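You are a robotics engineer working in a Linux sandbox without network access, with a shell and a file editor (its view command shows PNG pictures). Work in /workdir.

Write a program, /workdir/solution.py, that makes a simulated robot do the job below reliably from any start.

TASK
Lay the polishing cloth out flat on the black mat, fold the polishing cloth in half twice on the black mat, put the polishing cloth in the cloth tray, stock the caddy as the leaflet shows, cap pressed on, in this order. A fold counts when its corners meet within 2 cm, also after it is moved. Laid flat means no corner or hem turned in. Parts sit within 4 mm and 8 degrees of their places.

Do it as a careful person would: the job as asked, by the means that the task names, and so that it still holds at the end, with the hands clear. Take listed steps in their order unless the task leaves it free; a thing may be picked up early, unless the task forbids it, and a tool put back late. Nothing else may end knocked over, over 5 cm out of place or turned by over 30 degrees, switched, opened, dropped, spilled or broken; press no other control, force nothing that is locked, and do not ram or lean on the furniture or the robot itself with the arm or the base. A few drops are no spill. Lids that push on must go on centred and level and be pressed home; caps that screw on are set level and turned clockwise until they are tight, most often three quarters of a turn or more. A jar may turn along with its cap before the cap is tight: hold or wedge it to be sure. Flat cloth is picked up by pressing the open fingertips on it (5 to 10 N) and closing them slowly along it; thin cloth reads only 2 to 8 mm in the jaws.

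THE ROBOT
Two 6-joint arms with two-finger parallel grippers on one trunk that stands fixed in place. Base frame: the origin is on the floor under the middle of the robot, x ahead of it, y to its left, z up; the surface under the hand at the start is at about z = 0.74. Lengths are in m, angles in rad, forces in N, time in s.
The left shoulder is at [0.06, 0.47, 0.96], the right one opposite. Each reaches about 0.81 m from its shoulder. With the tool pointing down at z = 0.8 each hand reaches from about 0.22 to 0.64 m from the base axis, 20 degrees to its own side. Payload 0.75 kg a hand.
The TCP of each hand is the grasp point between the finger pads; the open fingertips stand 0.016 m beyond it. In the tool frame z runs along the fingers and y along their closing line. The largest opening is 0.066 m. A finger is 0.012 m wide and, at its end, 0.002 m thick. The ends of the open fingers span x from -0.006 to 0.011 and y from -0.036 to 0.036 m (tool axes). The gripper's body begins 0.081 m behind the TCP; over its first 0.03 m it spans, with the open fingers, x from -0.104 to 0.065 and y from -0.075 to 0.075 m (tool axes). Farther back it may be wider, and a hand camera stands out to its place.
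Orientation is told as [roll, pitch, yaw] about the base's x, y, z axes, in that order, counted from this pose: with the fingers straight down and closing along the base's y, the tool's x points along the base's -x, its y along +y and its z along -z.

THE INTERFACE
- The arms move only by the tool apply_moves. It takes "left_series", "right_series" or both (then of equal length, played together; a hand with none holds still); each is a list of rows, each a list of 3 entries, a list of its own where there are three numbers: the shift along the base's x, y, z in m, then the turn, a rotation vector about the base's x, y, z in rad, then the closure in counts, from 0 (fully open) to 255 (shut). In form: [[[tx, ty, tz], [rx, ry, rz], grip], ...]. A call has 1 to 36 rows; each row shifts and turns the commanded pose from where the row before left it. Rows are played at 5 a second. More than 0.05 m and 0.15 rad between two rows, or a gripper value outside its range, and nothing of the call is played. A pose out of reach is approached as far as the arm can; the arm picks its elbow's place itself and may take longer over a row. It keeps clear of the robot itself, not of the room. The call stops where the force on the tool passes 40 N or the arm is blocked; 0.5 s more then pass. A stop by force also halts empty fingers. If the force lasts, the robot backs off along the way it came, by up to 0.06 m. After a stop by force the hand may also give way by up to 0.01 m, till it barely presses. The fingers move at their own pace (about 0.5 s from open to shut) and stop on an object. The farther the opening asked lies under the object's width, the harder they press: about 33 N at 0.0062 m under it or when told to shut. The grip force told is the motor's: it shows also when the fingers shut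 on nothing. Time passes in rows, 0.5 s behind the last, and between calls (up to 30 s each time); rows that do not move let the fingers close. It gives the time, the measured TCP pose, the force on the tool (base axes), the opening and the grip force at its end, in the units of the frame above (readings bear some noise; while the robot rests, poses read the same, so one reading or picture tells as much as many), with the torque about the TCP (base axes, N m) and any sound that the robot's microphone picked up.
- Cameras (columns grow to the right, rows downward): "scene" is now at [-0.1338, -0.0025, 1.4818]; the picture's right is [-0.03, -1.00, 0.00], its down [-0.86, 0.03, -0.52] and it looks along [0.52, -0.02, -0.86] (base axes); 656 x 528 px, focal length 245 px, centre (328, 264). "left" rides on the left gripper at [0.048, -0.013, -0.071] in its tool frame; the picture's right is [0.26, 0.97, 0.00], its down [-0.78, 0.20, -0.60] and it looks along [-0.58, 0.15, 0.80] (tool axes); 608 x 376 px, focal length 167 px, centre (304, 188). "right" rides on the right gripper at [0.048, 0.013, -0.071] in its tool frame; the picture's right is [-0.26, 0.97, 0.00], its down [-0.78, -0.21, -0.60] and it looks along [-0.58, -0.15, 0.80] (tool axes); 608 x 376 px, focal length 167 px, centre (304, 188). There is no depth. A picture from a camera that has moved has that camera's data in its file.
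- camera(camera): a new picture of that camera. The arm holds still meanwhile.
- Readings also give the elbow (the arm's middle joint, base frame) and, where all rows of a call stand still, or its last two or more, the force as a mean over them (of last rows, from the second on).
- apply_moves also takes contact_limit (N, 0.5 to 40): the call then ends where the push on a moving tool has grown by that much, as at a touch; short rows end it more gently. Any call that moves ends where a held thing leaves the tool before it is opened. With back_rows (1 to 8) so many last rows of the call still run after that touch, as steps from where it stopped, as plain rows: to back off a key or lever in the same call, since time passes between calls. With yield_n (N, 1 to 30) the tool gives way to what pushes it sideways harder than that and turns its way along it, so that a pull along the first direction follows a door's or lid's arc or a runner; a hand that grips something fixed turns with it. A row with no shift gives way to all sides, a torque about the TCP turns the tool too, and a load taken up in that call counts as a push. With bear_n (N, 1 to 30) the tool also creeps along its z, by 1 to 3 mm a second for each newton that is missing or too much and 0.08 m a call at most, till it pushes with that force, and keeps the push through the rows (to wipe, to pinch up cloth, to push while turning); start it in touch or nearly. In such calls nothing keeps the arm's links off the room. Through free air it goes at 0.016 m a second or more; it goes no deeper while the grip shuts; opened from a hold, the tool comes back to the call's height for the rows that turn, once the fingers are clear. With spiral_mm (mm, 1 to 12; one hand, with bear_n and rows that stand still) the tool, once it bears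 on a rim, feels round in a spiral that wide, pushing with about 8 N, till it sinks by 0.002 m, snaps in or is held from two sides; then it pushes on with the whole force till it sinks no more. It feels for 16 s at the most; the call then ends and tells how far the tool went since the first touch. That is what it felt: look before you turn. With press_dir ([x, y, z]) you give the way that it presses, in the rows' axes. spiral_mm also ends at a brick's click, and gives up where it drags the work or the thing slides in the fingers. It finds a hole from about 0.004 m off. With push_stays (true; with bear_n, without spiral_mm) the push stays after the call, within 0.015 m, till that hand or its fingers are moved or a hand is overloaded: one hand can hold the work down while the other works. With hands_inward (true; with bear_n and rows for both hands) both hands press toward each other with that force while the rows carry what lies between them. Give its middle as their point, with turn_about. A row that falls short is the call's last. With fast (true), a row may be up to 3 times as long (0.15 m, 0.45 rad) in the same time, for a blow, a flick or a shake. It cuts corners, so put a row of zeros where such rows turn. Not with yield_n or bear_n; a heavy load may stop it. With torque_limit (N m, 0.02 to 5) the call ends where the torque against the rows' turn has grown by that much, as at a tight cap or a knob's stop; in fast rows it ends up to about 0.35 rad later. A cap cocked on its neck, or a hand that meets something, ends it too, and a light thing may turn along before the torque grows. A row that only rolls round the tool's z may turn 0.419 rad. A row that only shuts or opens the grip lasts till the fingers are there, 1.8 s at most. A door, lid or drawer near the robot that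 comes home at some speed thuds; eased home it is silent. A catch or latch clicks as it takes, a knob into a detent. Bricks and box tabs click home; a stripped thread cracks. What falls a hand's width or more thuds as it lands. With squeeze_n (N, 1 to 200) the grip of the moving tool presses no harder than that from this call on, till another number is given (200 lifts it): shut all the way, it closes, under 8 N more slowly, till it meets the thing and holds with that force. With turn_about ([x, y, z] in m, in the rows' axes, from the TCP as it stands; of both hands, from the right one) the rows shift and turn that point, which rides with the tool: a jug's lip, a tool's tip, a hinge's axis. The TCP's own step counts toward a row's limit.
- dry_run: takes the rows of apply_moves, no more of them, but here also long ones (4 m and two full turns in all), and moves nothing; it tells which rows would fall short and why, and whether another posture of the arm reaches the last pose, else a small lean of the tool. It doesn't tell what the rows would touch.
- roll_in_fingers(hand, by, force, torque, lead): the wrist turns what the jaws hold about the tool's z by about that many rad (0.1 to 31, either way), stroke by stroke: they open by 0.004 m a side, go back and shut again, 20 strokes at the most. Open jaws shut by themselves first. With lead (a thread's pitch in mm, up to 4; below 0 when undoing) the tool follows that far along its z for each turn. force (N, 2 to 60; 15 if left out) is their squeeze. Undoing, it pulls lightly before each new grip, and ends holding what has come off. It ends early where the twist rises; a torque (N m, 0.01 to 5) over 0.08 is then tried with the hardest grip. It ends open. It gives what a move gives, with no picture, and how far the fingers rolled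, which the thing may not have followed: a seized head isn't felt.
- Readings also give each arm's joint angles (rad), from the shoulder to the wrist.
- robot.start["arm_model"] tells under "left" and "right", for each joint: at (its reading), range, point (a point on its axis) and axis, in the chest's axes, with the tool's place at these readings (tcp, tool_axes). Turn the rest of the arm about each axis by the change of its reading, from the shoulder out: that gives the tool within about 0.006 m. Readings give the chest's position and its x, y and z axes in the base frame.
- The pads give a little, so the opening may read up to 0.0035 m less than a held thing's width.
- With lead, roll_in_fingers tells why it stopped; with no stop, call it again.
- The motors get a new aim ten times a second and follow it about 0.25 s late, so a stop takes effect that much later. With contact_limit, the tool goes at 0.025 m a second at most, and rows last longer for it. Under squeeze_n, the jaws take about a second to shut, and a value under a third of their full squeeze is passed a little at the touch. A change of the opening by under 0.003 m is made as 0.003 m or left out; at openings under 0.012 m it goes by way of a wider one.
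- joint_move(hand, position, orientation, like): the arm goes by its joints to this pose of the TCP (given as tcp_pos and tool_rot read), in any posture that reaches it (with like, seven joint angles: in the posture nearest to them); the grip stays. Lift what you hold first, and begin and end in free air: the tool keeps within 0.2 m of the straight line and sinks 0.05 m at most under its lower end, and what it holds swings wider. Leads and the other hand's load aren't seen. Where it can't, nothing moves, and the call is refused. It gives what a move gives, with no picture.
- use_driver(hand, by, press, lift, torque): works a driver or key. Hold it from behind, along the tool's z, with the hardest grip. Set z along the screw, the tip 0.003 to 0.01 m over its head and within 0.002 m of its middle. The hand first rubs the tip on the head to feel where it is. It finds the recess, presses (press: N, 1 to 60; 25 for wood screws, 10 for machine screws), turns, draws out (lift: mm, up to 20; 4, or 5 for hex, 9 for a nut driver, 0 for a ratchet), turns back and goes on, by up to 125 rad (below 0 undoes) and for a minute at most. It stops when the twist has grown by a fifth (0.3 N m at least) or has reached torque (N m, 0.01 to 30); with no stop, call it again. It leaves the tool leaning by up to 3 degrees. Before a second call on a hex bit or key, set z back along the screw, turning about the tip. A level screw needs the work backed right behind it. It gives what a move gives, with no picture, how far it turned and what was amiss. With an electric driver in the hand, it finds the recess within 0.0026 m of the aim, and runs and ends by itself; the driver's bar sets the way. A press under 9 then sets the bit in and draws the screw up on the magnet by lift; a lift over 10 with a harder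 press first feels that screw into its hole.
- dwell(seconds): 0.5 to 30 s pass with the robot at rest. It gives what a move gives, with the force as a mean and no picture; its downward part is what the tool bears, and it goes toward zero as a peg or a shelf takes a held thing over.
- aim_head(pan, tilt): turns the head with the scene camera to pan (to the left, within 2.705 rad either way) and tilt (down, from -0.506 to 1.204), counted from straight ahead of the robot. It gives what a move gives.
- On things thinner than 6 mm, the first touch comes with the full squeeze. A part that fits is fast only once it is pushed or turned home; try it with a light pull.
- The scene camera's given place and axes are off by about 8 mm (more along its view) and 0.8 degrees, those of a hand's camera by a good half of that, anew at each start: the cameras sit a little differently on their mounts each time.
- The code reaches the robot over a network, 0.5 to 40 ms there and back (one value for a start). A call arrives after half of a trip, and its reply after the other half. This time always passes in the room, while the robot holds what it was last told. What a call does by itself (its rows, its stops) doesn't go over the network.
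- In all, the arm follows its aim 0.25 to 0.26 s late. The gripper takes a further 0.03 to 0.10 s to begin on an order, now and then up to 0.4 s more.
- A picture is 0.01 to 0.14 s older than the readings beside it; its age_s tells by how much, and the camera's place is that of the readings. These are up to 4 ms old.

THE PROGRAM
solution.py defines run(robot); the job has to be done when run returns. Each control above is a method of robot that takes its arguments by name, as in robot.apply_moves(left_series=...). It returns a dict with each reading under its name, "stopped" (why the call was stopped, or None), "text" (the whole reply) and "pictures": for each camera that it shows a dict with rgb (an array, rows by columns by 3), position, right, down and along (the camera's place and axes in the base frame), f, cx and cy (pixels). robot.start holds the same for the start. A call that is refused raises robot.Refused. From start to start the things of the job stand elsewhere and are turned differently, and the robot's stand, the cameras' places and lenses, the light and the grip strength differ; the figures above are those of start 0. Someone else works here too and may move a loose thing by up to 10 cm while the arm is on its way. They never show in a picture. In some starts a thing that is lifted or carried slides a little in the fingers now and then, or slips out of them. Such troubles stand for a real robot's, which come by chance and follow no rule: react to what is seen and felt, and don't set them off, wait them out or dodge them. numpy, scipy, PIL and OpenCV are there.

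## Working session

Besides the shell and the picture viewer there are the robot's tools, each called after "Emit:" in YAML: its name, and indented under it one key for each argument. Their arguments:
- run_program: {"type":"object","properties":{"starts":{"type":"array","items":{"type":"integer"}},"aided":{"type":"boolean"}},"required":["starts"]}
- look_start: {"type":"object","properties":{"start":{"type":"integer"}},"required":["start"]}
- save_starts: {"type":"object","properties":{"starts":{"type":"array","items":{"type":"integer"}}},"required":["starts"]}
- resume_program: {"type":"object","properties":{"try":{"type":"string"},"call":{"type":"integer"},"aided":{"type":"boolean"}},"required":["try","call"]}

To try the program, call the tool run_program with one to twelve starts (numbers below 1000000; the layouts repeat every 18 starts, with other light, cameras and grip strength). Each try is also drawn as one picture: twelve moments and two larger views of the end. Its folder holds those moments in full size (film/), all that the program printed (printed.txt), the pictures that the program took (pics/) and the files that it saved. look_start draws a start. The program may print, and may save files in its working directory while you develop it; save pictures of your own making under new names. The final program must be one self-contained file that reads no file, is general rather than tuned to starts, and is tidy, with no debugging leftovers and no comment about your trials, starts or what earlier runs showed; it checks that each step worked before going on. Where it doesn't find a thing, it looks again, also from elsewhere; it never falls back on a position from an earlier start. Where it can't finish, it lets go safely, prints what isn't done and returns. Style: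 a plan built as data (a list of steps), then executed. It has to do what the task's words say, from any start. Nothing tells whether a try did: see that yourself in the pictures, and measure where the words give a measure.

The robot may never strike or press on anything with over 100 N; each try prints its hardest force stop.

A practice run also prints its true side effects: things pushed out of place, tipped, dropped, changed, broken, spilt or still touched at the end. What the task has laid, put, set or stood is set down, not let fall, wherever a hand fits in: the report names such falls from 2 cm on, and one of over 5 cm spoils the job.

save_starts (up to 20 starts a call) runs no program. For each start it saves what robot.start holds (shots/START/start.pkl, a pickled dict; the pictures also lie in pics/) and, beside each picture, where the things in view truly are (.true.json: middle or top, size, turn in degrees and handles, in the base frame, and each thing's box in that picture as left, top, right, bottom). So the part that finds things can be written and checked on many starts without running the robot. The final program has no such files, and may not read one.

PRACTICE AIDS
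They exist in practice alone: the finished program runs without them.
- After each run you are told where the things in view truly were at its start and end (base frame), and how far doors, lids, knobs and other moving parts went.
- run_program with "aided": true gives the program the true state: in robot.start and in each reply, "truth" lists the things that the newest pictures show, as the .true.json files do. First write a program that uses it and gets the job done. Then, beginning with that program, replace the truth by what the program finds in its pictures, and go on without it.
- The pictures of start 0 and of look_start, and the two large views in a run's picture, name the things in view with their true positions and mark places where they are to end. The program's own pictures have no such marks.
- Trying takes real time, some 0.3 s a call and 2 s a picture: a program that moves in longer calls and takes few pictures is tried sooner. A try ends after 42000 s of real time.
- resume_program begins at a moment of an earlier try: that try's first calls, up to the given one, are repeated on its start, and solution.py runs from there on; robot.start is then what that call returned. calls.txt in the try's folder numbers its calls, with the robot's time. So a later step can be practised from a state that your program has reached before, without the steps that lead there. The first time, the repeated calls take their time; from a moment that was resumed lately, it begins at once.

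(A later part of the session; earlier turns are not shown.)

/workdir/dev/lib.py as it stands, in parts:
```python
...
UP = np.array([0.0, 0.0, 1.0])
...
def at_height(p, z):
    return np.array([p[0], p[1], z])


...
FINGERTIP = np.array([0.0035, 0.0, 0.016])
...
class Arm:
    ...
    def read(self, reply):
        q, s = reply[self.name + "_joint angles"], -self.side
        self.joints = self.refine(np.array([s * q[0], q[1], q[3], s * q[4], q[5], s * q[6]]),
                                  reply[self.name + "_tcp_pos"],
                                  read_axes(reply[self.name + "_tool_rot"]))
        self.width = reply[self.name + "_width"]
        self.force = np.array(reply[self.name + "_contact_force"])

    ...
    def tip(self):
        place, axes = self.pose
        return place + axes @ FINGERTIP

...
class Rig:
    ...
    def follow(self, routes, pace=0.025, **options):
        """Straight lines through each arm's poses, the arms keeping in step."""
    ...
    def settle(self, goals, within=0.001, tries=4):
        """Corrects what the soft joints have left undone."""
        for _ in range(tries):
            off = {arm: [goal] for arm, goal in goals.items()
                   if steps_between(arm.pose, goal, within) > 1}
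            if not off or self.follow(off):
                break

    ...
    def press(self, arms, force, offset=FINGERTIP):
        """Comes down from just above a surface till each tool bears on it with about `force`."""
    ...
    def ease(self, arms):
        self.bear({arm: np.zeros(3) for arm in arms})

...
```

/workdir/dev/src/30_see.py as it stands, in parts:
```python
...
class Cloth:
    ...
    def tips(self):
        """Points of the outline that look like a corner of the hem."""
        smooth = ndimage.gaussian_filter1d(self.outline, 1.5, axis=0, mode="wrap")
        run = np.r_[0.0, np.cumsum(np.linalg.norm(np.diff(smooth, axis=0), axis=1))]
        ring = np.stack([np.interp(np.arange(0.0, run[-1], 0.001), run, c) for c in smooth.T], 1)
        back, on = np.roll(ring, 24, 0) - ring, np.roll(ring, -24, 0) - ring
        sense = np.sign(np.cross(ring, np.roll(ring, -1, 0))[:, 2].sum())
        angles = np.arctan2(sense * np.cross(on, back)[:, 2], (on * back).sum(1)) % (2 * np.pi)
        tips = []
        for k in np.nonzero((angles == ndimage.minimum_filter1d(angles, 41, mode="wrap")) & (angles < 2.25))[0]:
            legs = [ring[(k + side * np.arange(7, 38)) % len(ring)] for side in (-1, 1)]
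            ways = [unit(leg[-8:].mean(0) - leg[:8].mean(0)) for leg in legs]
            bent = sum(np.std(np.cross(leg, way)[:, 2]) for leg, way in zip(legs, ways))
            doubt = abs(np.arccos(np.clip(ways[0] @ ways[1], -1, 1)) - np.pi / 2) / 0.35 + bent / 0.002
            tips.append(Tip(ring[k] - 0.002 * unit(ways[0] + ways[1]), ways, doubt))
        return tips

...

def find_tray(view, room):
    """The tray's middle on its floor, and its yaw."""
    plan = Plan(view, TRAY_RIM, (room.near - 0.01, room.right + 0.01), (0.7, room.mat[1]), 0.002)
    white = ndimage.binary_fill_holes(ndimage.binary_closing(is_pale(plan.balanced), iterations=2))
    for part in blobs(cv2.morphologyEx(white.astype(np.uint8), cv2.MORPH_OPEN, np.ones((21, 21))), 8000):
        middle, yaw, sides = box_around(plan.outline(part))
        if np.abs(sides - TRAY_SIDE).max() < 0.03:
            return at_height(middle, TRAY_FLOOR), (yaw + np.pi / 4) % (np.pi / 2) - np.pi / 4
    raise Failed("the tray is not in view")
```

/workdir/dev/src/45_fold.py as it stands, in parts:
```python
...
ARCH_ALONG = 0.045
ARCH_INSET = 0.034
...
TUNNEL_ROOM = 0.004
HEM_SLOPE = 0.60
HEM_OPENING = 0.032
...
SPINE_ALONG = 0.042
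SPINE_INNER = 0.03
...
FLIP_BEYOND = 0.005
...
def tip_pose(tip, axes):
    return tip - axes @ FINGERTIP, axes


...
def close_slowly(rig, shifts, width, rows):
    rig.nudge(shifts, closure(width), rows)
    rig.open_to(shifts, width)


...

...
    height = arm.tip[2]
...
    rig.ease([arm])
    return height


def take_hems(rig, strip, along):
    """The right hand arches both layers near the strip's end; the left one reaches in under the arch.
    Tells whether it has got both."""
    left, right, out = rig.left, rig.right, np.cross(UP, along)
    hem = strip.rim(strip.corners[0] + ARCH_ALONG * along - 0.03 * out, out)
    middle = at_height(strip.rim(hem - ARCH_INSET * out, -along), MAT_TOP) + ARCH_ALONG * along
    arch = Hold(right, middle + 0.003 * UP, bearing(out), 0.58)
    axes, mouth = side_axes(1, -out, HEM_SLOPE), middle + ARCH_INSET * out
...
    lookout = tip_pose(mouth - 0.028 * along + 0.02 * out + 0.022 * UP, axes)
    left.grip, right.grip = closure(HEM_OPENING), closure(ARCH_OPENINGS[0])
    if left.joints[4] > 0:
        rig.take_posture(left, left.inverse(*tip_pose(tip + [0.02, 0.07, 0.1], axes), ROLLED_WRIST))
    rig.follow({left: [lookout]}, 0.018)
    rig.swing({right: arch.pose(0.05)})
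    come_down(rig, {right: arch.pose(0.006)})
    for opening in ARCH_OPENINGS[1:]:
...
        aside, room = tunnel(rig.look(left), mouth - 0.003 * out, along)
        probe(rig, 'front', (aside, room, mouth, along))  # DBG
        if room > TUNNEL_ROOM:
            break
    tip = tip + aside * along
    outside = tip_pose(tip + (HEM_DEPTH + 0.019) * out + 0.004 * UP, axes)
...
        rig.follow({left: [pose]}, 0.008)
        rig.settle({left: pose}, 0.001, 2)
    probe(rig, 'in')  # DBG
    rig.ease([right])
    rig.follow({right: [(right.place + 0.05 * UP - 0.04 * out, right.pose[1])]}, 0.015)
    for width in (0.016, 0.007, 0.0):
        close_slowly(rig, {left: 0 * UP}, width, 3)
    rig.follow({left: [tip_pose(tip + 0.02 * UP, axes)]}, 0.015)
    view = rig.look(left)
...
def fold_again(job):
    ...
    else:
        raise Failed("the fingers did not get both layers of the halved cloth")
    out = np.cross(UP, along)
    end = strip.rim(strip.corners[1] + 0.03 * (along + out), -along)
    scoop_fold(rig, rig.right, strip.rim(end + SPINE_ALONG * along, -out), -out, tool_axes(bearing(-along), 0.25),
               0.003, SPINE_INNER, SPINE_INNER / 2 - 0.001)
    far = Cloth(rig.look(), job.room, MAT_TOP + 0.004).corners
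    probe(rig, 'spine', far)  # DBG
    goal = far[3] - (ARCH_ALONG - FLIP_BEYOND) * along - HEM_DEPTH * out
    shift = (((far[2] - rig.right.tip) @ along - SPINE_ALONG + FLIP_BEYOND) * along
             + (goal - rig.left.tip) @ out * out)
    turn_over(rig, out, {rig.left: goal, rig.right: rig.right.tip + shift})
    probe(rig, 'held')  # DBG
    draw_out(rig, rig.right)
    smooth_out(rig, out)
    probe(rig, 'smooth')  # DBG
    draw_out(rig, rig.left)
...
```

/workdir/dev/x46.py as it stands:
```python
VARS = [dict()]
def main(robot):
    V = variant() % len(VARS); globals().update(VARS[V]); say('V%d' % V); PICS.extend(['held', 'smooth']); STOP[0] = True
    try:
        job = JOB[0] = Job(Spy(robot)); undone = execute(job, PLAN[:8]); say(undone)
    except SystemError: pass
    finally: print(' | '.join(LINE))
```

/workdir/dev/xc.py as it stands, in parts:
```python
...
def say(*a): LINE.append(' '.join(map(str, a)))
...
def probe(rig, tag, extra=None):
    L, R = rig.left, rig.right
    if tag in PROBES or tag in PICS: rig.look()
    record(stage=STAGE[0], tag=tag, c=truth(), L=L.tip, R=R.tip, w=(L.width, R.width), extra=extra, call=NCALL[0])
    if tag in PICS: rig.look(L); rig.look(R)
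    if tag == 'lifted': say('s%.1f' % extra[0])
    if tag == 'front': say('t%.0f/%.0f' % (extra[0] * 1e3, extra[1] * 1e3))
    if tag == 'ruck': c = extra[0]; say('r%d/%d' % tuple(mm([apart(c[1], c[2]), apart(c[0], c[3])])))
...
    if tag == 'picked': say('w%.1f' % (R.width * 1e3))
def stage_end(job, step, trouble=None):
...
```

```bash
cd /workdir; cat dev/src/40_cloth.py dev/src/65_caddy.py; cat dev/x52.py dev/x46.py dev/x45.py dev/xc.py
```

```text
# ---------------------------------------------------------------- handling the cloth

CLOTH_SIDE = 0.30
TAUT_SIDE = 0.305
CLOTH_IN_JAWS = 0.0009
PINCH_OPENING = 0.048
PINCH_FORCE = 8.0
DRAG_REACH = 0.69
STROKE_REACH = 0.71
FRONT = 0.29
OPEN_AREA = 0.07


@dataclass
class Hold:
    """A pinch: its place, the tool's yaw and lean, and what it costs the arm."""
    arm: Arm
    point: np.ndarray
    yaw: float
    lean: float
    cost: float = 0.0

    def pose(self, height=0.0):
        axes = tool_axes(self.yaw, self.lean)
        return self.point + height * UP - axes @ FINGERTIP, axes


def surface_under(room, point):
    return at_height(point, MAT_TOP if room.mat_margin(point) > -0.02 else TABLE)


def holds_at(arm, point, across, twist=0.0):
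    """The ways to pinch at a point with the jaws closing about along `across`, best first."""
    holds = []
    for side, off, lean in itertools.product((-1, 1), np.unique([-twist, -twist / 2, 0.0, twist / 2, twist]),
                                             np.arange(-0.7, 0.75, 0.1)):
        hold = Hold(arm, point, bearing(across) + side * np.pi / 2 + off, lean)
        hold.cost = (max(arm.strain(hold.pose(h)) for h in (0.0, 0.03)) + 2 * abs(lean) + 2 * abs(off)
                     + 0.1 * abs(wrap(hold.yaw - arm.outward(point))))
        if np.isfinite(hold.cost):
            holds.append(hold)
    return sorted(holds, key=lambda hold: hold.cost)


def pinch(rig, holds, opening=PINCH_OPENING):
    """Presses the open fingertips on the cloth and gathers it between them."""
    for attempt in range(3):
        empty = [hold for hold in holds if attempt == 0 or hold.arm.width < CLOTH_IN_JAWS]
        for hold in empty:
            hold.arm.grip = closure(opening + 0.006 * attempt)
        if attempt == 0:
            rig.swing({h.arm: h.arm.within_reach(h.point + 0.09 * UP, h.pose()[1]) for h in holds})
        else:
            rig.follow({h.arm: [h.pose(0.025)] for h in empty}, 0.008)
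        low = {hold.arm: hold.pose(0.007) for hold in empty}
        rig.follow({arm: [pose] for arm, pose in low.items()}, 0.018)
        rig.settle(low, 0.001, 3)
        rig.press(low, PINCH_FORCE + 2 * attempt)
        rig.nudge({arm: 0 * UP for arm in low}, 255, rows=7)
        rig.ease(low)
        if all(hold.arm.width > CLOTH_IN_JAWS for hold in holds):
            return
    rig.open_to([hold.arm for hold in holds], opening)
    raise Failed("the fingers did not pick the cloth up")


def convey(rig, goals, pace):
    """Takes the hands to their poses; the cloth must stay in the jaws."""
    for _ in range(3):
        stopped = rig.follow({arm: [pose] for arm, pose in goals.items()}, pace)
        if any(arm.width < CLOTH_IN_JAWS / 2 for arm in goals):
            raise Failed("the cloth slipped out of the fingers")
        if not stopped:
            break
        if "left the tool" not in stopped:
            raise Failed("a hand struck something")


def carry(rig, routes, pace=0.018):
    """Takes the fingertips through their places and axes, leaning where the reach asks for it."""
    for station in zip(*routes.values()):
        convey(rig, {arm: arm.within_reach(*pose) for arm, pose in zip(routes, station)}, pace)


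def spread(rig, outward):
    """Lets go with the fingertips on the mat, so that they smooth the pinch out."""
    rig.press(outward, 5.0)
    rig.nudge({arm: way * PINCH_OPENING / 2 for arm, way in outward.items()}, closure(PINCH_OPENING), rows=5)
    rig.ease(outward)


def tauten(rig, most):
    """Parts the hands till the cloth between them is taut; gives their span."""
    span = apart(rig.left.tip, rig.right.tip)
    while span < most:
        line = unit(at_height(rig.left.tip - rig.right.tip, 0.0))
        carry(rig, {arm: [(arm.tip + arm.side * 0.004 * line, arm.pose[1])] for arm in rig.arms.values()})
        before, span = span, apart(rig.left.tip, rig.right.tip)
        if span < before + 0.003 or (rig.right.force - rig.left.force) @ line > 2 * 6.0:
            break
    return span


def best_place(cloth, room, yaw):
    """Where on the mat the open cloth has most room."""
    free = cloth.free_mat(room)
    side = np.linspace(-1, 1, 31)
    border = np.r_[[(a, b, 0) for a in side for b in (-1, 1)], [(a, b, 0) for a in (-1, 1) for b in side]]
    border = border @ rot_z(yaw).T * CLOTH_SIDE / 2
    steps = np.arange(-0.06, 0.061, 0.005)
    places = room.mat + np.array([(x, y, 0.0) for x in steps for y in steps])
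    clear = cloth.plan.at(free, places[:, None] + border).min(1)
    liked = room.mat + [-0.03, 0.0, 0.0]
    return places[np.argmax(np.minimum(clear, 0.03) - 0.1 * np.linalg.norm(places - liked, axis=1))]


def drag(job, cloth, goal):
    """Draws the cloth by its leading hem, raised so that it clears the mat's edge."""
    rig, room = job.rig, job.room
    way = max(quarters(room.mat_yaw), key=lambda n: n @ (goal - cloth.middle))
    normal = max(quarters(cloth.yaw), key=lambda n: n @ way)
    point = surface_under(room, cloth.rim(cloth.middle, way) - 0.02 * normal)
    length = (goal - point) @ way + (0.0 if cloth.area > OPEN_AREA else CLOTH_SIDE / 2)
    options = []
    for arm in rig.arms.values():
        steps = [s for s in np.linspace(0, max(length, 0.05), 41) if apart(point + s * way, arm.shoulder) < DRAG_REACH]
        for hold in holds_at(arm, point, np.cross(UP, normal), 0.3)[:1] if steps else ():
            options.append((max(steps) - 0.02 * hold.cost, max(steps), hold))
    if not options:
        raise Failed("the cloth is out of reach")
    _, length, hold = max(options, key=lambda option: option[0])
    pinch(rig, [hold], 0.045)
    axes = tool_axes(hold.yaw)
    carry(rig, {hold.arm: [(at_height(point + share * length * way, MAT_TOP + height), axes)
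                           for share, height in ((0.15, 0.03), (0.7, 0.03), (1.0, 0.01))]}, 0.02)
    spread(rig, {hold.arm: 0 * UP})


def stroke_routes(lines, turned=0.0):
    """Each hand's poses along its line, turning with the cloth; None where they are out of reach
    or the hands would meet."""
    if any(apart(point, arm.shoulder) > STROKE_REACH for arm, line in lines.items() for point in line):
        return None
    for ends in itertools.product((0.0, 1.3, -1.3), repeat=2):
        stations = {arm: list(zip(line, np.linspace(end - turned, end, len(line))))
                    for end, (arm, line) in zip(ends, lines.items())}
        if any(abs(yaw) > 0.5 and point[0] < FRONT for own in stations.values() for point, yaw in own):
            continue
        try:
            routes = {arm: [arm.within_reach(point, tool_axes(yaw)) for point, yaw in own]
                      for arm, own in stations.items()}
        except Failed:
            continue
        shapes = [[arm.balls(arm.inverse(*pose), 0.0) for pose in route] for arm, route in routes.items()]
        if min(gap_between(a, b) for a, b in zip(*shapes)) > 0.02:
            return routes
    return None


def corner_strokes(job, cloth, goal):
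    """Strokes that take the two corners that lag most toward their places round `goal`."""
    rig, room = job.rig, job.room
    normals = quarters(room.mat_yaw)
    wanted = goal + (normals + np.roll(normals, 1, 0)) * CLOTH_SIDE / 2
    lags = [(wanted - cloth.corners)[[k, (k + 1) % 4]].mean(0) @ normals[k] for k in range(4)]
    partly_off = room.mat_margin(cloth.corners[[0, 3]]).min() < -0.02 and lags[1] > 0.03
    usable = cloth.plan.places[(cloth.depth > 0.011) & (cloth.free_mat(room, 0.02) > 0.028)]
    for k in [1] if partly_off else np.argsort(lags)[::-1][:2]:
        ends = [k, (k + 1) % 4]
        if not len(usable):
            break
        starts = np.array([at_height(usable[np.linalg.norm(usable - c, axis=1).argmin()], MAT_TOP)
                           for c in cloth.corners[ends]])
        offsets = (starts - cloth.corners[ends]) * [1, 1, 0]
        if np.linalg.norm(offsets, axis=1).max() > 0.08:
            continue
        goals = wanted[ends] + offsets @ rot_z(room.mat_yaw - cloth.yaw).T
        if partly_off:
            goals += min(0.0, (starts[0] - goals[0]) @ normals[2]) * normals[2]
        for share, arms in itertools.product(np.arange(1.0, 0.19, -0.05), itertools.permutations(rig.arms.values())):
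            routes = stroke_routes({arm: np.linspace(a, a + share * (b - a), 4) for arm, a, b in zip(arms, starts, goals)})
            if routes:
                return routes
    return None


def ruck_stroke(job, cloth):
    """Where a ruck shortens the left or the right hem: a stroke that draws its lagging corner out."""
    usable = cloth.plan.places[(cloth.depth > 0.013) & (cloth.free_mat(job.room, 0.02) > 0.028)]
    for arm, ends in ((job.rig.right, cloth.corners[[1, 2]]), (job.rig.left, cloth.corners[[0, 3]])):
        missing = TAUT_SIDE - apart(*ends)
        if missing > 0.006:
            corner, other = sorted(ends, key=lambda end: abs((end - cloth.centre) @ cloth.ahead))
            start = at_height(usable[np.linalg.norm(usable - corner, axis=1).argmin()], MAT_TOP)
            return {arm: [arm.within_reach(start + gone * unit(corner - other), tool_axes(0.0))
                          for gone in (0.0, missing + 0.004)]}
    return None


def stroke(rig, routes, opening=0.004):
    """Presses the fingertips on the cloth and slides it with them."""
    for arm in routes:
        arm.grip = closure(opening)
    rig.swing({arm: arm.within_reach(place + axes @ FINGERTIP + 0.08 * UP, axes)
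               for arm, ((place, axes), *_) in routes.items()})
    low = {arm: (route[0][0] + 0.008 * UP, route[0][1]) for arm, route in routes.items()}
    rig.follow({arm: [pose] for arm, pose in low.items()}, 0.018)
    rig.settle(low, 0.0015, 2)
    rig.press(routes, 5.0)
    heights = {arm: (arm.place - route[0][0])[2] * UP for arm, route in routes.items()}
    stopped = rig.follow({arm: [(place + heights[arm], axes) for place, axes in route[1:]]
                          for arm, route in routes.items()}, 0.012, bear_n=3, press_dir=[0, 0, -1])
    for arm in routes:
        arm.push = np.zeros(6)
    rig.nudge(dict.fromkeys(routes, 0.025 * UP))
    if stopped:
        raise Failed("a hand struck something")


def lay_flat(job):
    smoothed = 0
    for _ in range(12):
        cloth = Cloth(job.overview(), job.room)
        goal = best_place(cloth, job.room, job.room.mat_yaw)
        on_mat = cloth.plan.at(cloth.free_mat(job.room), cloth.outline).min() > 0.006
        report(job, cloth, on_mat)  # DBG
        try:
            if cloth.is_flat and on_mat and apart(cloth.centre, goal) < 0.02:
                routes = ruck_stroke(job, cloth) if smoothed < 3 else None
                probe(job.rig, 'ruck', (cloth.corners, bool(routes)))  # DBG
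                if not routes:
                    return
                stroke(job.rig, routes)
                smoothed += 1
            elif routes := corner_strokes(job, cloth, goal):
                stroke(job.rig, routes)
            else:
                drag(job, cloth, goal)
        except Failed as trouble:
            print("Laying the cloth out again:", trouble)
            let_cloth_go(job)
    raise Failed("the cloth does not lie flat")


def let_cloth_go(job):
    """Lowers whatever cloth is in the jaws to the mat, and opens them."""
    rig = job.rig
    holding = [arm for arm in rig.arms.values() if arm.grip == 255 and arm.width > CLOTH_IN_JAWS / 2]
    if holding:
        rig.follow({arm: [arm.within_reach(at_height(arm.tip + [0.05, 0, 0], MAT_TOP + 0.025), arm.pose[1])]
                    for arm in holding}, 0.02)
    rig.open_to(rig.arms.values(), PINCH_OPENING)




# ---------------------------------------------------------------- the caddy in the way

# Where the left hand comes down at the end of the second fold: the far left corner of that room.
FOLDING_ROOM = np.array([0.585, 0.185])


def move_caddy(job, shift):
    """Lifts the measured caddy by its middle well and sets it down aside."""
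    rig, arm = job.rig, job.rig.left
    well = job.caddy.seat(BLOWER).at(0.004)
    outward = arm.outward(well)
    pose = arm.within_reach(well, tool_axes(outward + wrap(2 * (job.caddy.yaw - outward)) / 2))
    arm.grip = 0
    job.approach(arm, (pose[0] + 0.025 * UP, pose[1]))
    hover(rig, arm, pose, 0.022)
    haul(rig, arm, [pose], 0.008)
    rig.stand({arm: [255] * 8}, squeeze_n=200.0)
    try:
        if arm.width < 1.7 * WELLS[BLOWER][1]:
            raise Failed("the caddy is not in the fingers")
        haul(rig, arm, [(pose[0] + 0.012 * UP + share * shift, pose[1]) for share in (0, 1)], 0.012)
        haul(rig, arm, [(pose[0] + shift - 0.001 * UP, pose[1])], 0.005)
        job.caddy_shift = job.caddy_shift + shift
    finally:
        let_go(rig, arm)


def stands_on_cloth(view, caddy):
    """The cloth runs up to a stretch of the plate's edge, and does not lie over it."""
    points, ways, owners = caddy_edges()
    edge, inward = (column[owners == "plate"] @ rot_z(caddy.yaw).T for column in (points, ways))
    inside, outside = (is_yellow(colours_at(view.rgb, view.pixels(caddy.middle + edge + step)))
                       for step in (0.005 * inward, -0.006 * inward - 0.008 * UP))
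    return outside.sum() >= 4 and inside.sum() < outside.sum() / 4


def free_cloth(job):
    """Takes the caddy off the cloth, where it stands on it."""
    for _ in range(3):
        view = job.overview()
        rough = rough_caddy(view, job.room)
        if rough is None or not stands_on_cloth(view, rough):
            return
        away = rough.middle - Cloth(view, job.room).middle
        if not stands_on_cloth(measure_caddy(job, rough, BLOWER), job.caddy):
            return
        across = heading(job.caddy.yaw + np.pi / 2)
        move_caddy(job, 0.042 * np.sign(across @ away) * across)
    raise Failed("the caddy stands on the cloth")


def in_folding_room(caddy):
    """How far the caddy's wells reach into the room that the left hand needs."""
    rims = np.concatenate([well.foot + well.kind.radius * ROUND for well in caddy.wells()])
    return (FOLDING_ROOM[1] - rims[rims[:, 0] < FOLDING_ROOM[0], 1]).max(initial=0.0)


def make_room(job):
    for _ in range(3):
        rough = rough_caddy(job.overview(), job.room)
        if rough and not in_folding_room(rough):
            return
        measure_caddy(job, rough, BLOWER)
        if not (depth := in_folding_room(job.caddy)):
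            return
        move_caddy(job, np.array([0.0, depth + 0.012, 0.0]))
    raise Failed("the caddy is in the way")


def put_caddy_back(job):
    if np.linalg.norm(job.caddy_shift) > 0.03:
        measure_caddy(job, rough_caddy(job.overview(), job.room), BLOWER)
        move_caddy(job, -job.caddy_shift)
VARS = [dict(depth=0.028, slope=0.6, opening=0.032, arch=0.045, touch=False),
        dict(depth=0.034, slope=0.6, opening=0.032, arch=0.040, touch=True)]
def staged(rig, strip, along, depth, slope, opening, arch, touch):
    left, right, out = rig.left, rig.right, np.cross(UP, along)
    hem = strip.rim(strip.corners[0] + ARCH_ALONG * along - 0.03 * out, out)
    middle = at_height(strip.rim(hem - ARCH_INSET * out, -along), MAT_TOP) + ARCH_ALONG * along
    hold = Hold(right, middle + 0.003 * UP, bearing(out), 0.58)
    axes, mouth = side_axes(1, -out, slope), middle + ARCH_INSET * out
    tip = mouth - depth * out + (HEM_HEIGHT + (opening / 2 + 0.003) * np.cos(slope)) * UP
    lookout = tip_pose(mouth - 0.028 * along + 0.02 * out + 0.022 * UP, axes)
    left.grip, right.grip = closure(opening), closure(ARCH_OPENINGS[0])
    if left.joints[4] > 0: rig.take_posture(left, left.inverse(*tip_pose(tip + [0.02, 0.07, 0.1], axes), ROLLED_WRIST))
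    rig.follow({left: [lookout]}, 0.018)
    rig.swing({right: hold.pose(0.05)})
    come_down(rig, {right: hold.pose(0.006)})
    for o in (0.045, 0.040, 0.035):
        if o >= arch: close_slowly(rig, {right: 0 * UP}, o, 4)
    aside, room = tunnel(rig.look(left), mouth - 0.003 * out, along); probe(rig, 'front', (aside, room, mouth, along))
    tip = tip + aside * along
    outside = tip_pose(tip + (depth + 0.019) * out + 0.004 * UP, axes)
    rig.follow({left: [outside]}, 0.008)
    if touch:
        lower = FINGERTIP + [0, opening / 2 + 0.002, 0]
        lower = lower if (axes @ lower)[2] < (axes @ FINGERTIP)[2] else FINGERTIP - [0, opening / 2 + 0.002, 0]
        rig.settle({left: outside}, 0.001, 2); rig.press([left], 3.0, lower)
        dz = left.tip[2] - tip[2]; say('dz%.1f' % (dz * 1e3)); rig.ease([left]); tip = tip + (dz + 0.001) * UP
    for back in np.linspace(depth + 0.002, 0, 5):
        pose = tip_pose(tip + back * out, axes)
        rig.follow({left: [pose]}, 0.008); rig.settle({left: pose}, 0.001, 2)
        rig.look(left); probe(rig, 'st')
    rig.ease([right]); rig.follow({right: [(right.place + 0.05 * UP - 0.04 * out, right.pose[1])]}, 0.015)
    rig.look(left); probe(rig, 'st')
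    for width in (0.016, 0.007, 0.0):
        close_slowly(rig, {left: 0 * UP}, width, 3); rig.look(left); probe(rig, 'st')
    rig.follow({left: [tip_pose(tip + 0.02 * UP, axes)]}, 0.015); rig.look(left); probe(rig, 'st')
    c = truth(); say('z', mm(c[[0, 3], 2] - MAT_TOP), 'w%.1f' % (left.width * 1e3))
def main(robot):
    try:
        V = variant() % len(VARS); say('V%d' % V)
        job = auto_resume(robot, '110_*'); STAGE[0] = 'f2'; rig = job.rig
        strip = Cloth(job.overview(), job.room, MAT_TOP + 0.004)
        staged(rig, strip, unit(at_height(strip.corners[3] - strip.corners[0], 0.0)), **VARS[V])
    finally: print(' | '.join(LINE))
VARS = [dict(), dict(SPINE_INNER=0.022, TRAY_INNER=0.025)]
def main(robot):
    V = variant() % len(VARS); globals().update(VARS[V]); say('V%d' % V); PICS.extend(['held', 'smooth']); STOP[0] = True
    try:
        job = JOB[0] = Job(Spy(robot)); undone = execute(job, PLAN[:8]); say(undone)
    except SystemError: pass
    finally: print(' | '.join(LINE))
VARS = [{}]
def main(robot):
    V = variant() % len(VARS); globals().update(VARS[V]); say('V%d' % V); PICS.extend(['arch']); STOP[0] = True
    try:
        job = JOB[0] = Job(Spy(robot)); undone = execute(job, PLAN); clear_hands(job); seated(job); say(undone)
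    except SystemError: pass
    finally: print(' | '.join(LINE))
JOB = [None]; ORDER = [None]; STAGE = ['']; RES = []; LINE = []; PICS = []; PROBES = ['lifted', 'spine', 'held', 'picked']; STOP = [True]; TIMES = [0]
X, Y = np.eye(3)[:2]
SHORT = {'lay the cloth out flat': 'flat', 'fold the cloth in half': 'f1', 'turn the halved cloth': 'turn', 'fold the cloth in half again': 'f2', 'put the cloth in the tray': 'tray'}
def say(*a): LINE.append(' '.join(map(str, a)))
def note(*a): say(*a)
def report(job, cl, on_mat): TIMES[0] += 1
def record(**k): RES.append(k); pickle.dump(RES, open('res.pkl', 'wb'))
def truth(job=None): return mine(JOB[0], TRUTH['polishing cloth']['own_corners'])[ORDER[0] or [0, 1, 2, 3]]
def set_order():
    """nl, nr, fr, fl of the flat cloth"""
    ORDER[0] = None; c = truth(); m = c.mean(0)
    ORDER[0] = [int(np.argmax((c - m) @ d)) for d in ([-1, 1, 0], [-1, -1, 0], [1, -1, 0], [1, 1, 0])]; TRUTH['order'] = ORDER[0]
def gaps(tag):
    c = truth()
    if tag[:2] in ('f1', 'tu'): say('%s %d,%d' % (tag, *mm([apart(c[3], c[0]), apart(c[2], c[1])])))
    else:
        c = c[[1, 2, 3, 0]]; d = c - c[0]
        say('%s x %d %d %d y %d %d %d W%d' % (tag, *mm(d[1:, 0]), *mm(d[1:, 1]), mm(max(np.linalg.norm(a - b) for a in c for b in c))))
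def probe(rig, tag, extra=None):
    L, R = rig.left, rig.right
    if tag in PROBES or tag in PICS: rig.look()
    record(stage=STAGE[0], tag=tag, c=truth(), L=L.tip, R=R.tip, w=(L.width, R.width), extra=extra, call=NCALL[0])
    if tag in PICS: rig.look(L); rig.look(R)
    if tag == 'lifted': say('s%.1f' % extra[0])
    if tag == 'front': say('t%.0f/%.0f' % (extra[0] * 1e3, extra[1] * 1e3))
    if tag == 'ruck': c = extra[0]; say('r%d/%d' % tuple(mm([apart(c[1], c[2]), apart(c[0], c[3])])))
    if tag == 'picked': say('w%.1f' % (R.width * 1e3))
def stage_end(job, step, trouble=None):
    name = SHORT.get(step.name); STAGE[0] = {'flat': 'f1', 'f1': 'turn', 'turn': 'f2', 'f2': 'tray'}.get(name, STAGE[0])
    if trouble:
        say('FAIL@%d' % NCALL[0])
        if STOP[0] and name in ('turn', 'f2', 'tray') or name == 'f1' and 'meet' in str(trouble) and STOP[0]: clear_hands(job); job.rig.look(); gaps(name); record(stage=name, tag='end', c=truth(), call=NCALL[0]); raise SystemError
        return
    if name or step.name == 'measure the table':
        job.overview()
        if name == 'flat': set_order(); say('flat%d' % TIMES[0])
        elif name and name != 'f1': gaps('%s@%d' % (name, NCALL[0]))
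        record(stage=name, tag='end', c=truth(), call=NCALL[0]); save_state(job)
def resume(robot, path):
    job = JOB[0] = load_state(robot, '/workdir/runs/' + path); ORDER[0] = TRUTH.get('order'); return job
def true_at(job, name): return mine(job, TRUTH[name]['centre'])
def probe_caddy(*a): pass
def probe_seat(*a): pass
def probe_cap(*a): pass
def probe_seen(*a): pass
def probe_held(*a): pass
def seated(job):
    job.overview(); c = TRUTH['cleaning caddy']; cd = Caddy(at_height(c['centre'], c['foot_top_z'][0]), np.radians(c['yaw']))
    say('END', *['%s%s' % (k.name[-4:], mm(np.array(TRUTH[k.name]['centre']) - cd.seat(k).at(k.height / 2))) + (' t%d' % TRUTH[k.name]['tilt']) * (TRUTH[k.name]['tilt'] > 3) for k in KINDS if k.name in TRUTH])
def auto_resume(robot, pattern):
    """the saved state whose tray and cloth are where they are now"""
    import glob
    now = {t['name']: t for t in robot.camera(camera='scene')['truth'] if 'top' not in t}
    def miss(f):
        tr = pickle.load(open(f, 'rb'))[3]
        return np.abs(np.array(tr['polishing cloth']['own_corners']) - now['polishing cloth']['own_corners']).sum() + 100 * np.abs(np.array(tr['cloth tray']['centre']) - now['cloth tray']['centre']).sum()
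    f = min(glob.glob('/workdir/runs/' + pattern + '/state*.pkl'), key=miss)
    job = resume(robot, f[len('/workdir/runs/'):]); NCALL[0] += 1; return job
```

```bash
cd /workdir; python3 - <<'EOF'
import re
p='dev/src/45_fold.py'; s=open(p).read()
s=s.replace("ARCH_OPENINGS = 0.056, 0.045, 0.040, 0.035","ARCH_OPENINGS = 0.056, 0.040, 0.035")
s=s.replace("HEM_DEPTH = 0.028\nHEM_HEIGHT = 0.0015\n","HEM_DEPTH = 0.034\n")
s=s.replace("FLIP_OUT = 0.0\n","")
s=s.replace("(ARCH_ALONG - FLIP_BEYOND) * along + (FLIP_OUT - HEM_DEPTH) * out","(ARCH_ALONG - FLIP_BEYOND) * along - HEM_DEPTH * out")
s=s.replace("""    tip = mouth - HEM_DEPTH * out + (HEM_HEIGHT + (HEM_OPENING / 2 + 0.003) * np.cos(HEM_SLOPE)) * UP
""","""    tip = mouth - HEM_DEPTH * out + (HEM_OPENING / 2 + 0.005) * np.cos(HEM_SLOPE) * UP
""")
s=s.replace("""        close_slowly(rig, {right: 0 * UP}, opening, 4)
        aside, room""","""        close_slowly(rig, {right: 0 * UP}, opening, 7)
        aside, room""")
s=s.replace("""    rig.follow({left: [outside]}, 0.008)
    for pose in (tip_pose(tip + back * out, axes) for back in (HEM_DEPTH + 0.002, 0.021, 0.013, 0.006, 0.0)):
""","""    tip = at_height(tip, feel_mat(rig, left, outside, HEM_OPENING) + 0.001)
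    for pose in (tip_pose(tip + back * out, axes) for back in np.linspace(HEM_DEPTH + 0.002, 0.0, 5)):
""")
s=s.replace('''def take_hems(rig, strip, along):''','''def feel_mat(rig, arm, pose, opening):
    """Comes down from a pose till the lower finger touches; gives the fingertips' mean height there."""
    rig.follow({arm: [pose]}, 0.008)
    rig.settle({arm: pose}, 0.001, 2)
    rig.press([arm], 3.0, FINGERTIP - np.sign(pose[1][2, 1]) * np.array([0.0, opening / 2 + 0.002, 0.0]))
    height = arm.tip[2]
    probe(rig, 'felt', height - (pose[0] + pose[1] @ FINGERTIP)[2] + 0.004)  # DBG
    rig.ease([arm])
    return height


def take_hems(rig, strip, along):''')
open(p,'w').write(s)
p='dev/src/30_see.py'; s=open(p).read()
s=s.replace("    blunt: float\n","")
s=s.replace("""            steps = np.linalg.lstsq(np.c_[ways[0], -ways[1]], legs[1].mean(0) - legs[0].mean(0), rcond=None)[0]
            blunt = np.linalg.norm(ring - legs[0].mean(0) - steps[0] * ways[0], axis=1).min()
""","").replace("ways, doubt, blunt))","ways, doubt))").replace("\n\n\n\n\ndef find_tray","\n\n\ndef find_tray")
open(p,'w').write(s)
p='dev/xc.py'; s=open(p).read()
s=s.replace("    if tag == 'picked'","    if tag == 'felt': say('dz%.1f' % (extra * 1e3))\n    if tag == 'picked'")
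open(p,'w').write(s)
p='dev/x46.py'; s=open(p).read()
s=s.replace("VARS = [dict(), dict(SPINE_INNER=0.022, TRAY_INNER=0.025)]","VARS = [dict()]")
open(p,'w').write(s)
EOF
grep -n "blunt\|HEM_HEIGHT\|FLIP_OUT" dev/src/*.py dev/dbg.py dev/xh.py dev/xc.py; rm -f v/lock*; python3 dev/build.py dbg.py xh.py xc.py x46.py; cat dev/build.py; cat dev/dbg.py
```

```text
import sys,glob,re
parts=[open(f).read().strip('\n') for f in sorted(glob.glob('/workdir/dev/src/*.py'))]
src='\n\n\n'.join(parts)+'\n'
open('/workdir/dev/lib.py','w').write(src)
if sys.argv[1:]==['final']:
    open('/workdir/solution.py','w').write(''.join(l for l in src.splitlines(True) if not l.rstrip().endswith('# DBG')))
elif len(sys.argv)>1:
    open('/workdir/solution.py','w').write(src+''.join('\n\n'+open('/workdir/dev/'+a).read() for a in sys.argv[1:]))
import pickle, time, os
np.set_printoptions(precision=4, suppress=True, linewidth=170)
TRUTH = {}
NCALL = [0]
def note_truth(r):
    for t in r.get('truth') or []:
        TRUTH[t['name'] + ('*' if 'top' in t else '')] = t
class Spy:
    def __init__(self, robot):
        self.robot, self.start, self.Refused = robot, robot.start, robot.Refused
        note_truth(robot.start)
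    def __getattr__(self, name):
        def f(**kw):
            r = getattr(self.robot, name)(**kw)
            NCALL[0] += 1
            note_truth(r)
            for l in r.get('text', '').splitlines():
                if ('sound' in l or 'heard' in l or 'click' in l) and 'snap' not in l: print('   [call %d %s]' % (NCALL[0], l[:80]))
            if r.get('stopped') and 'left the tool' not in r['stopped']: print('   [call %d stopped: %s]' % (NCALL[0], str(r['stopped'])[:150]))
            return r
        return f
def mine(job, p):
    m = TRUTH['black mat*']['top']
    return job.room.mat + (np.asarray(p) - m) @ rot_z(job.room.mat_yaw).T
def cloth_truth(job, tag=''):
    t = TRUTH['polishing cloth']
    c = mine(job, t['own_corners'])
    print(tag, 'call', NCALL[0], 'open', t['lies_open'], 'top', t['top_z'], 'corners', np.round(c, 3).tolist(), 'clock %.0f' % (time.time() - T0))
    return c
def save_state(job):
    r = job.rig
    d = {k: v for k, v in vars(job).items() if k not in ('rig', 'room')}
    pickle.dump((job.room.numbers, r.scene_error, {h: (a.error, a.mount, a.lead, a.grip) for h, a in r.arms.items()}, TRUTH, NCALL[0]), open('state%d.pkl' % NCALL[0], 'wb'))
def load_state(robot, path):
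    room, se, arms, tr, NCALL[0] = pickle.load(open(path, 'rb'))
    TRUTH.update(tr)
    rb = Spy(robot)
    st = dict(pickle.load(open('/workdir/shots/0/start.pkl', 'rb')))
    real = rb.start
    rb.start = st
    job = Job(rb)
    job.room, job.rig.scene_error = Room(room), se
    for h, a in job.rig.arms.items():
        a.error, a.mount, a.lead, a.grip = arms[h]
        if 'left_width' in real: a.read(real)
    job.rig.call('dwell', seconds=0.5)
    return job
T0 = time.time()
def run(robot):
    import traceback
    try: main(robot)
    except Exception as e:
        print('ERR', repr(e), [f'{f.name}:{f.lineno}' for f in traceback.extract_tb(e.__traceback__)][1:])
def mm(v): return (np.asarray(v) * 1e3).round().astype(int).tolist()
def note(*a): print(' ', *a)
PEEK = [False]
def peek(rig):
    if PEEK[0]:
        rig.look(); print('   corners', [mm(np.array(c) - [0, 0, .742]) for c in TRUTH['polishing cloth']['own_corners']])
```

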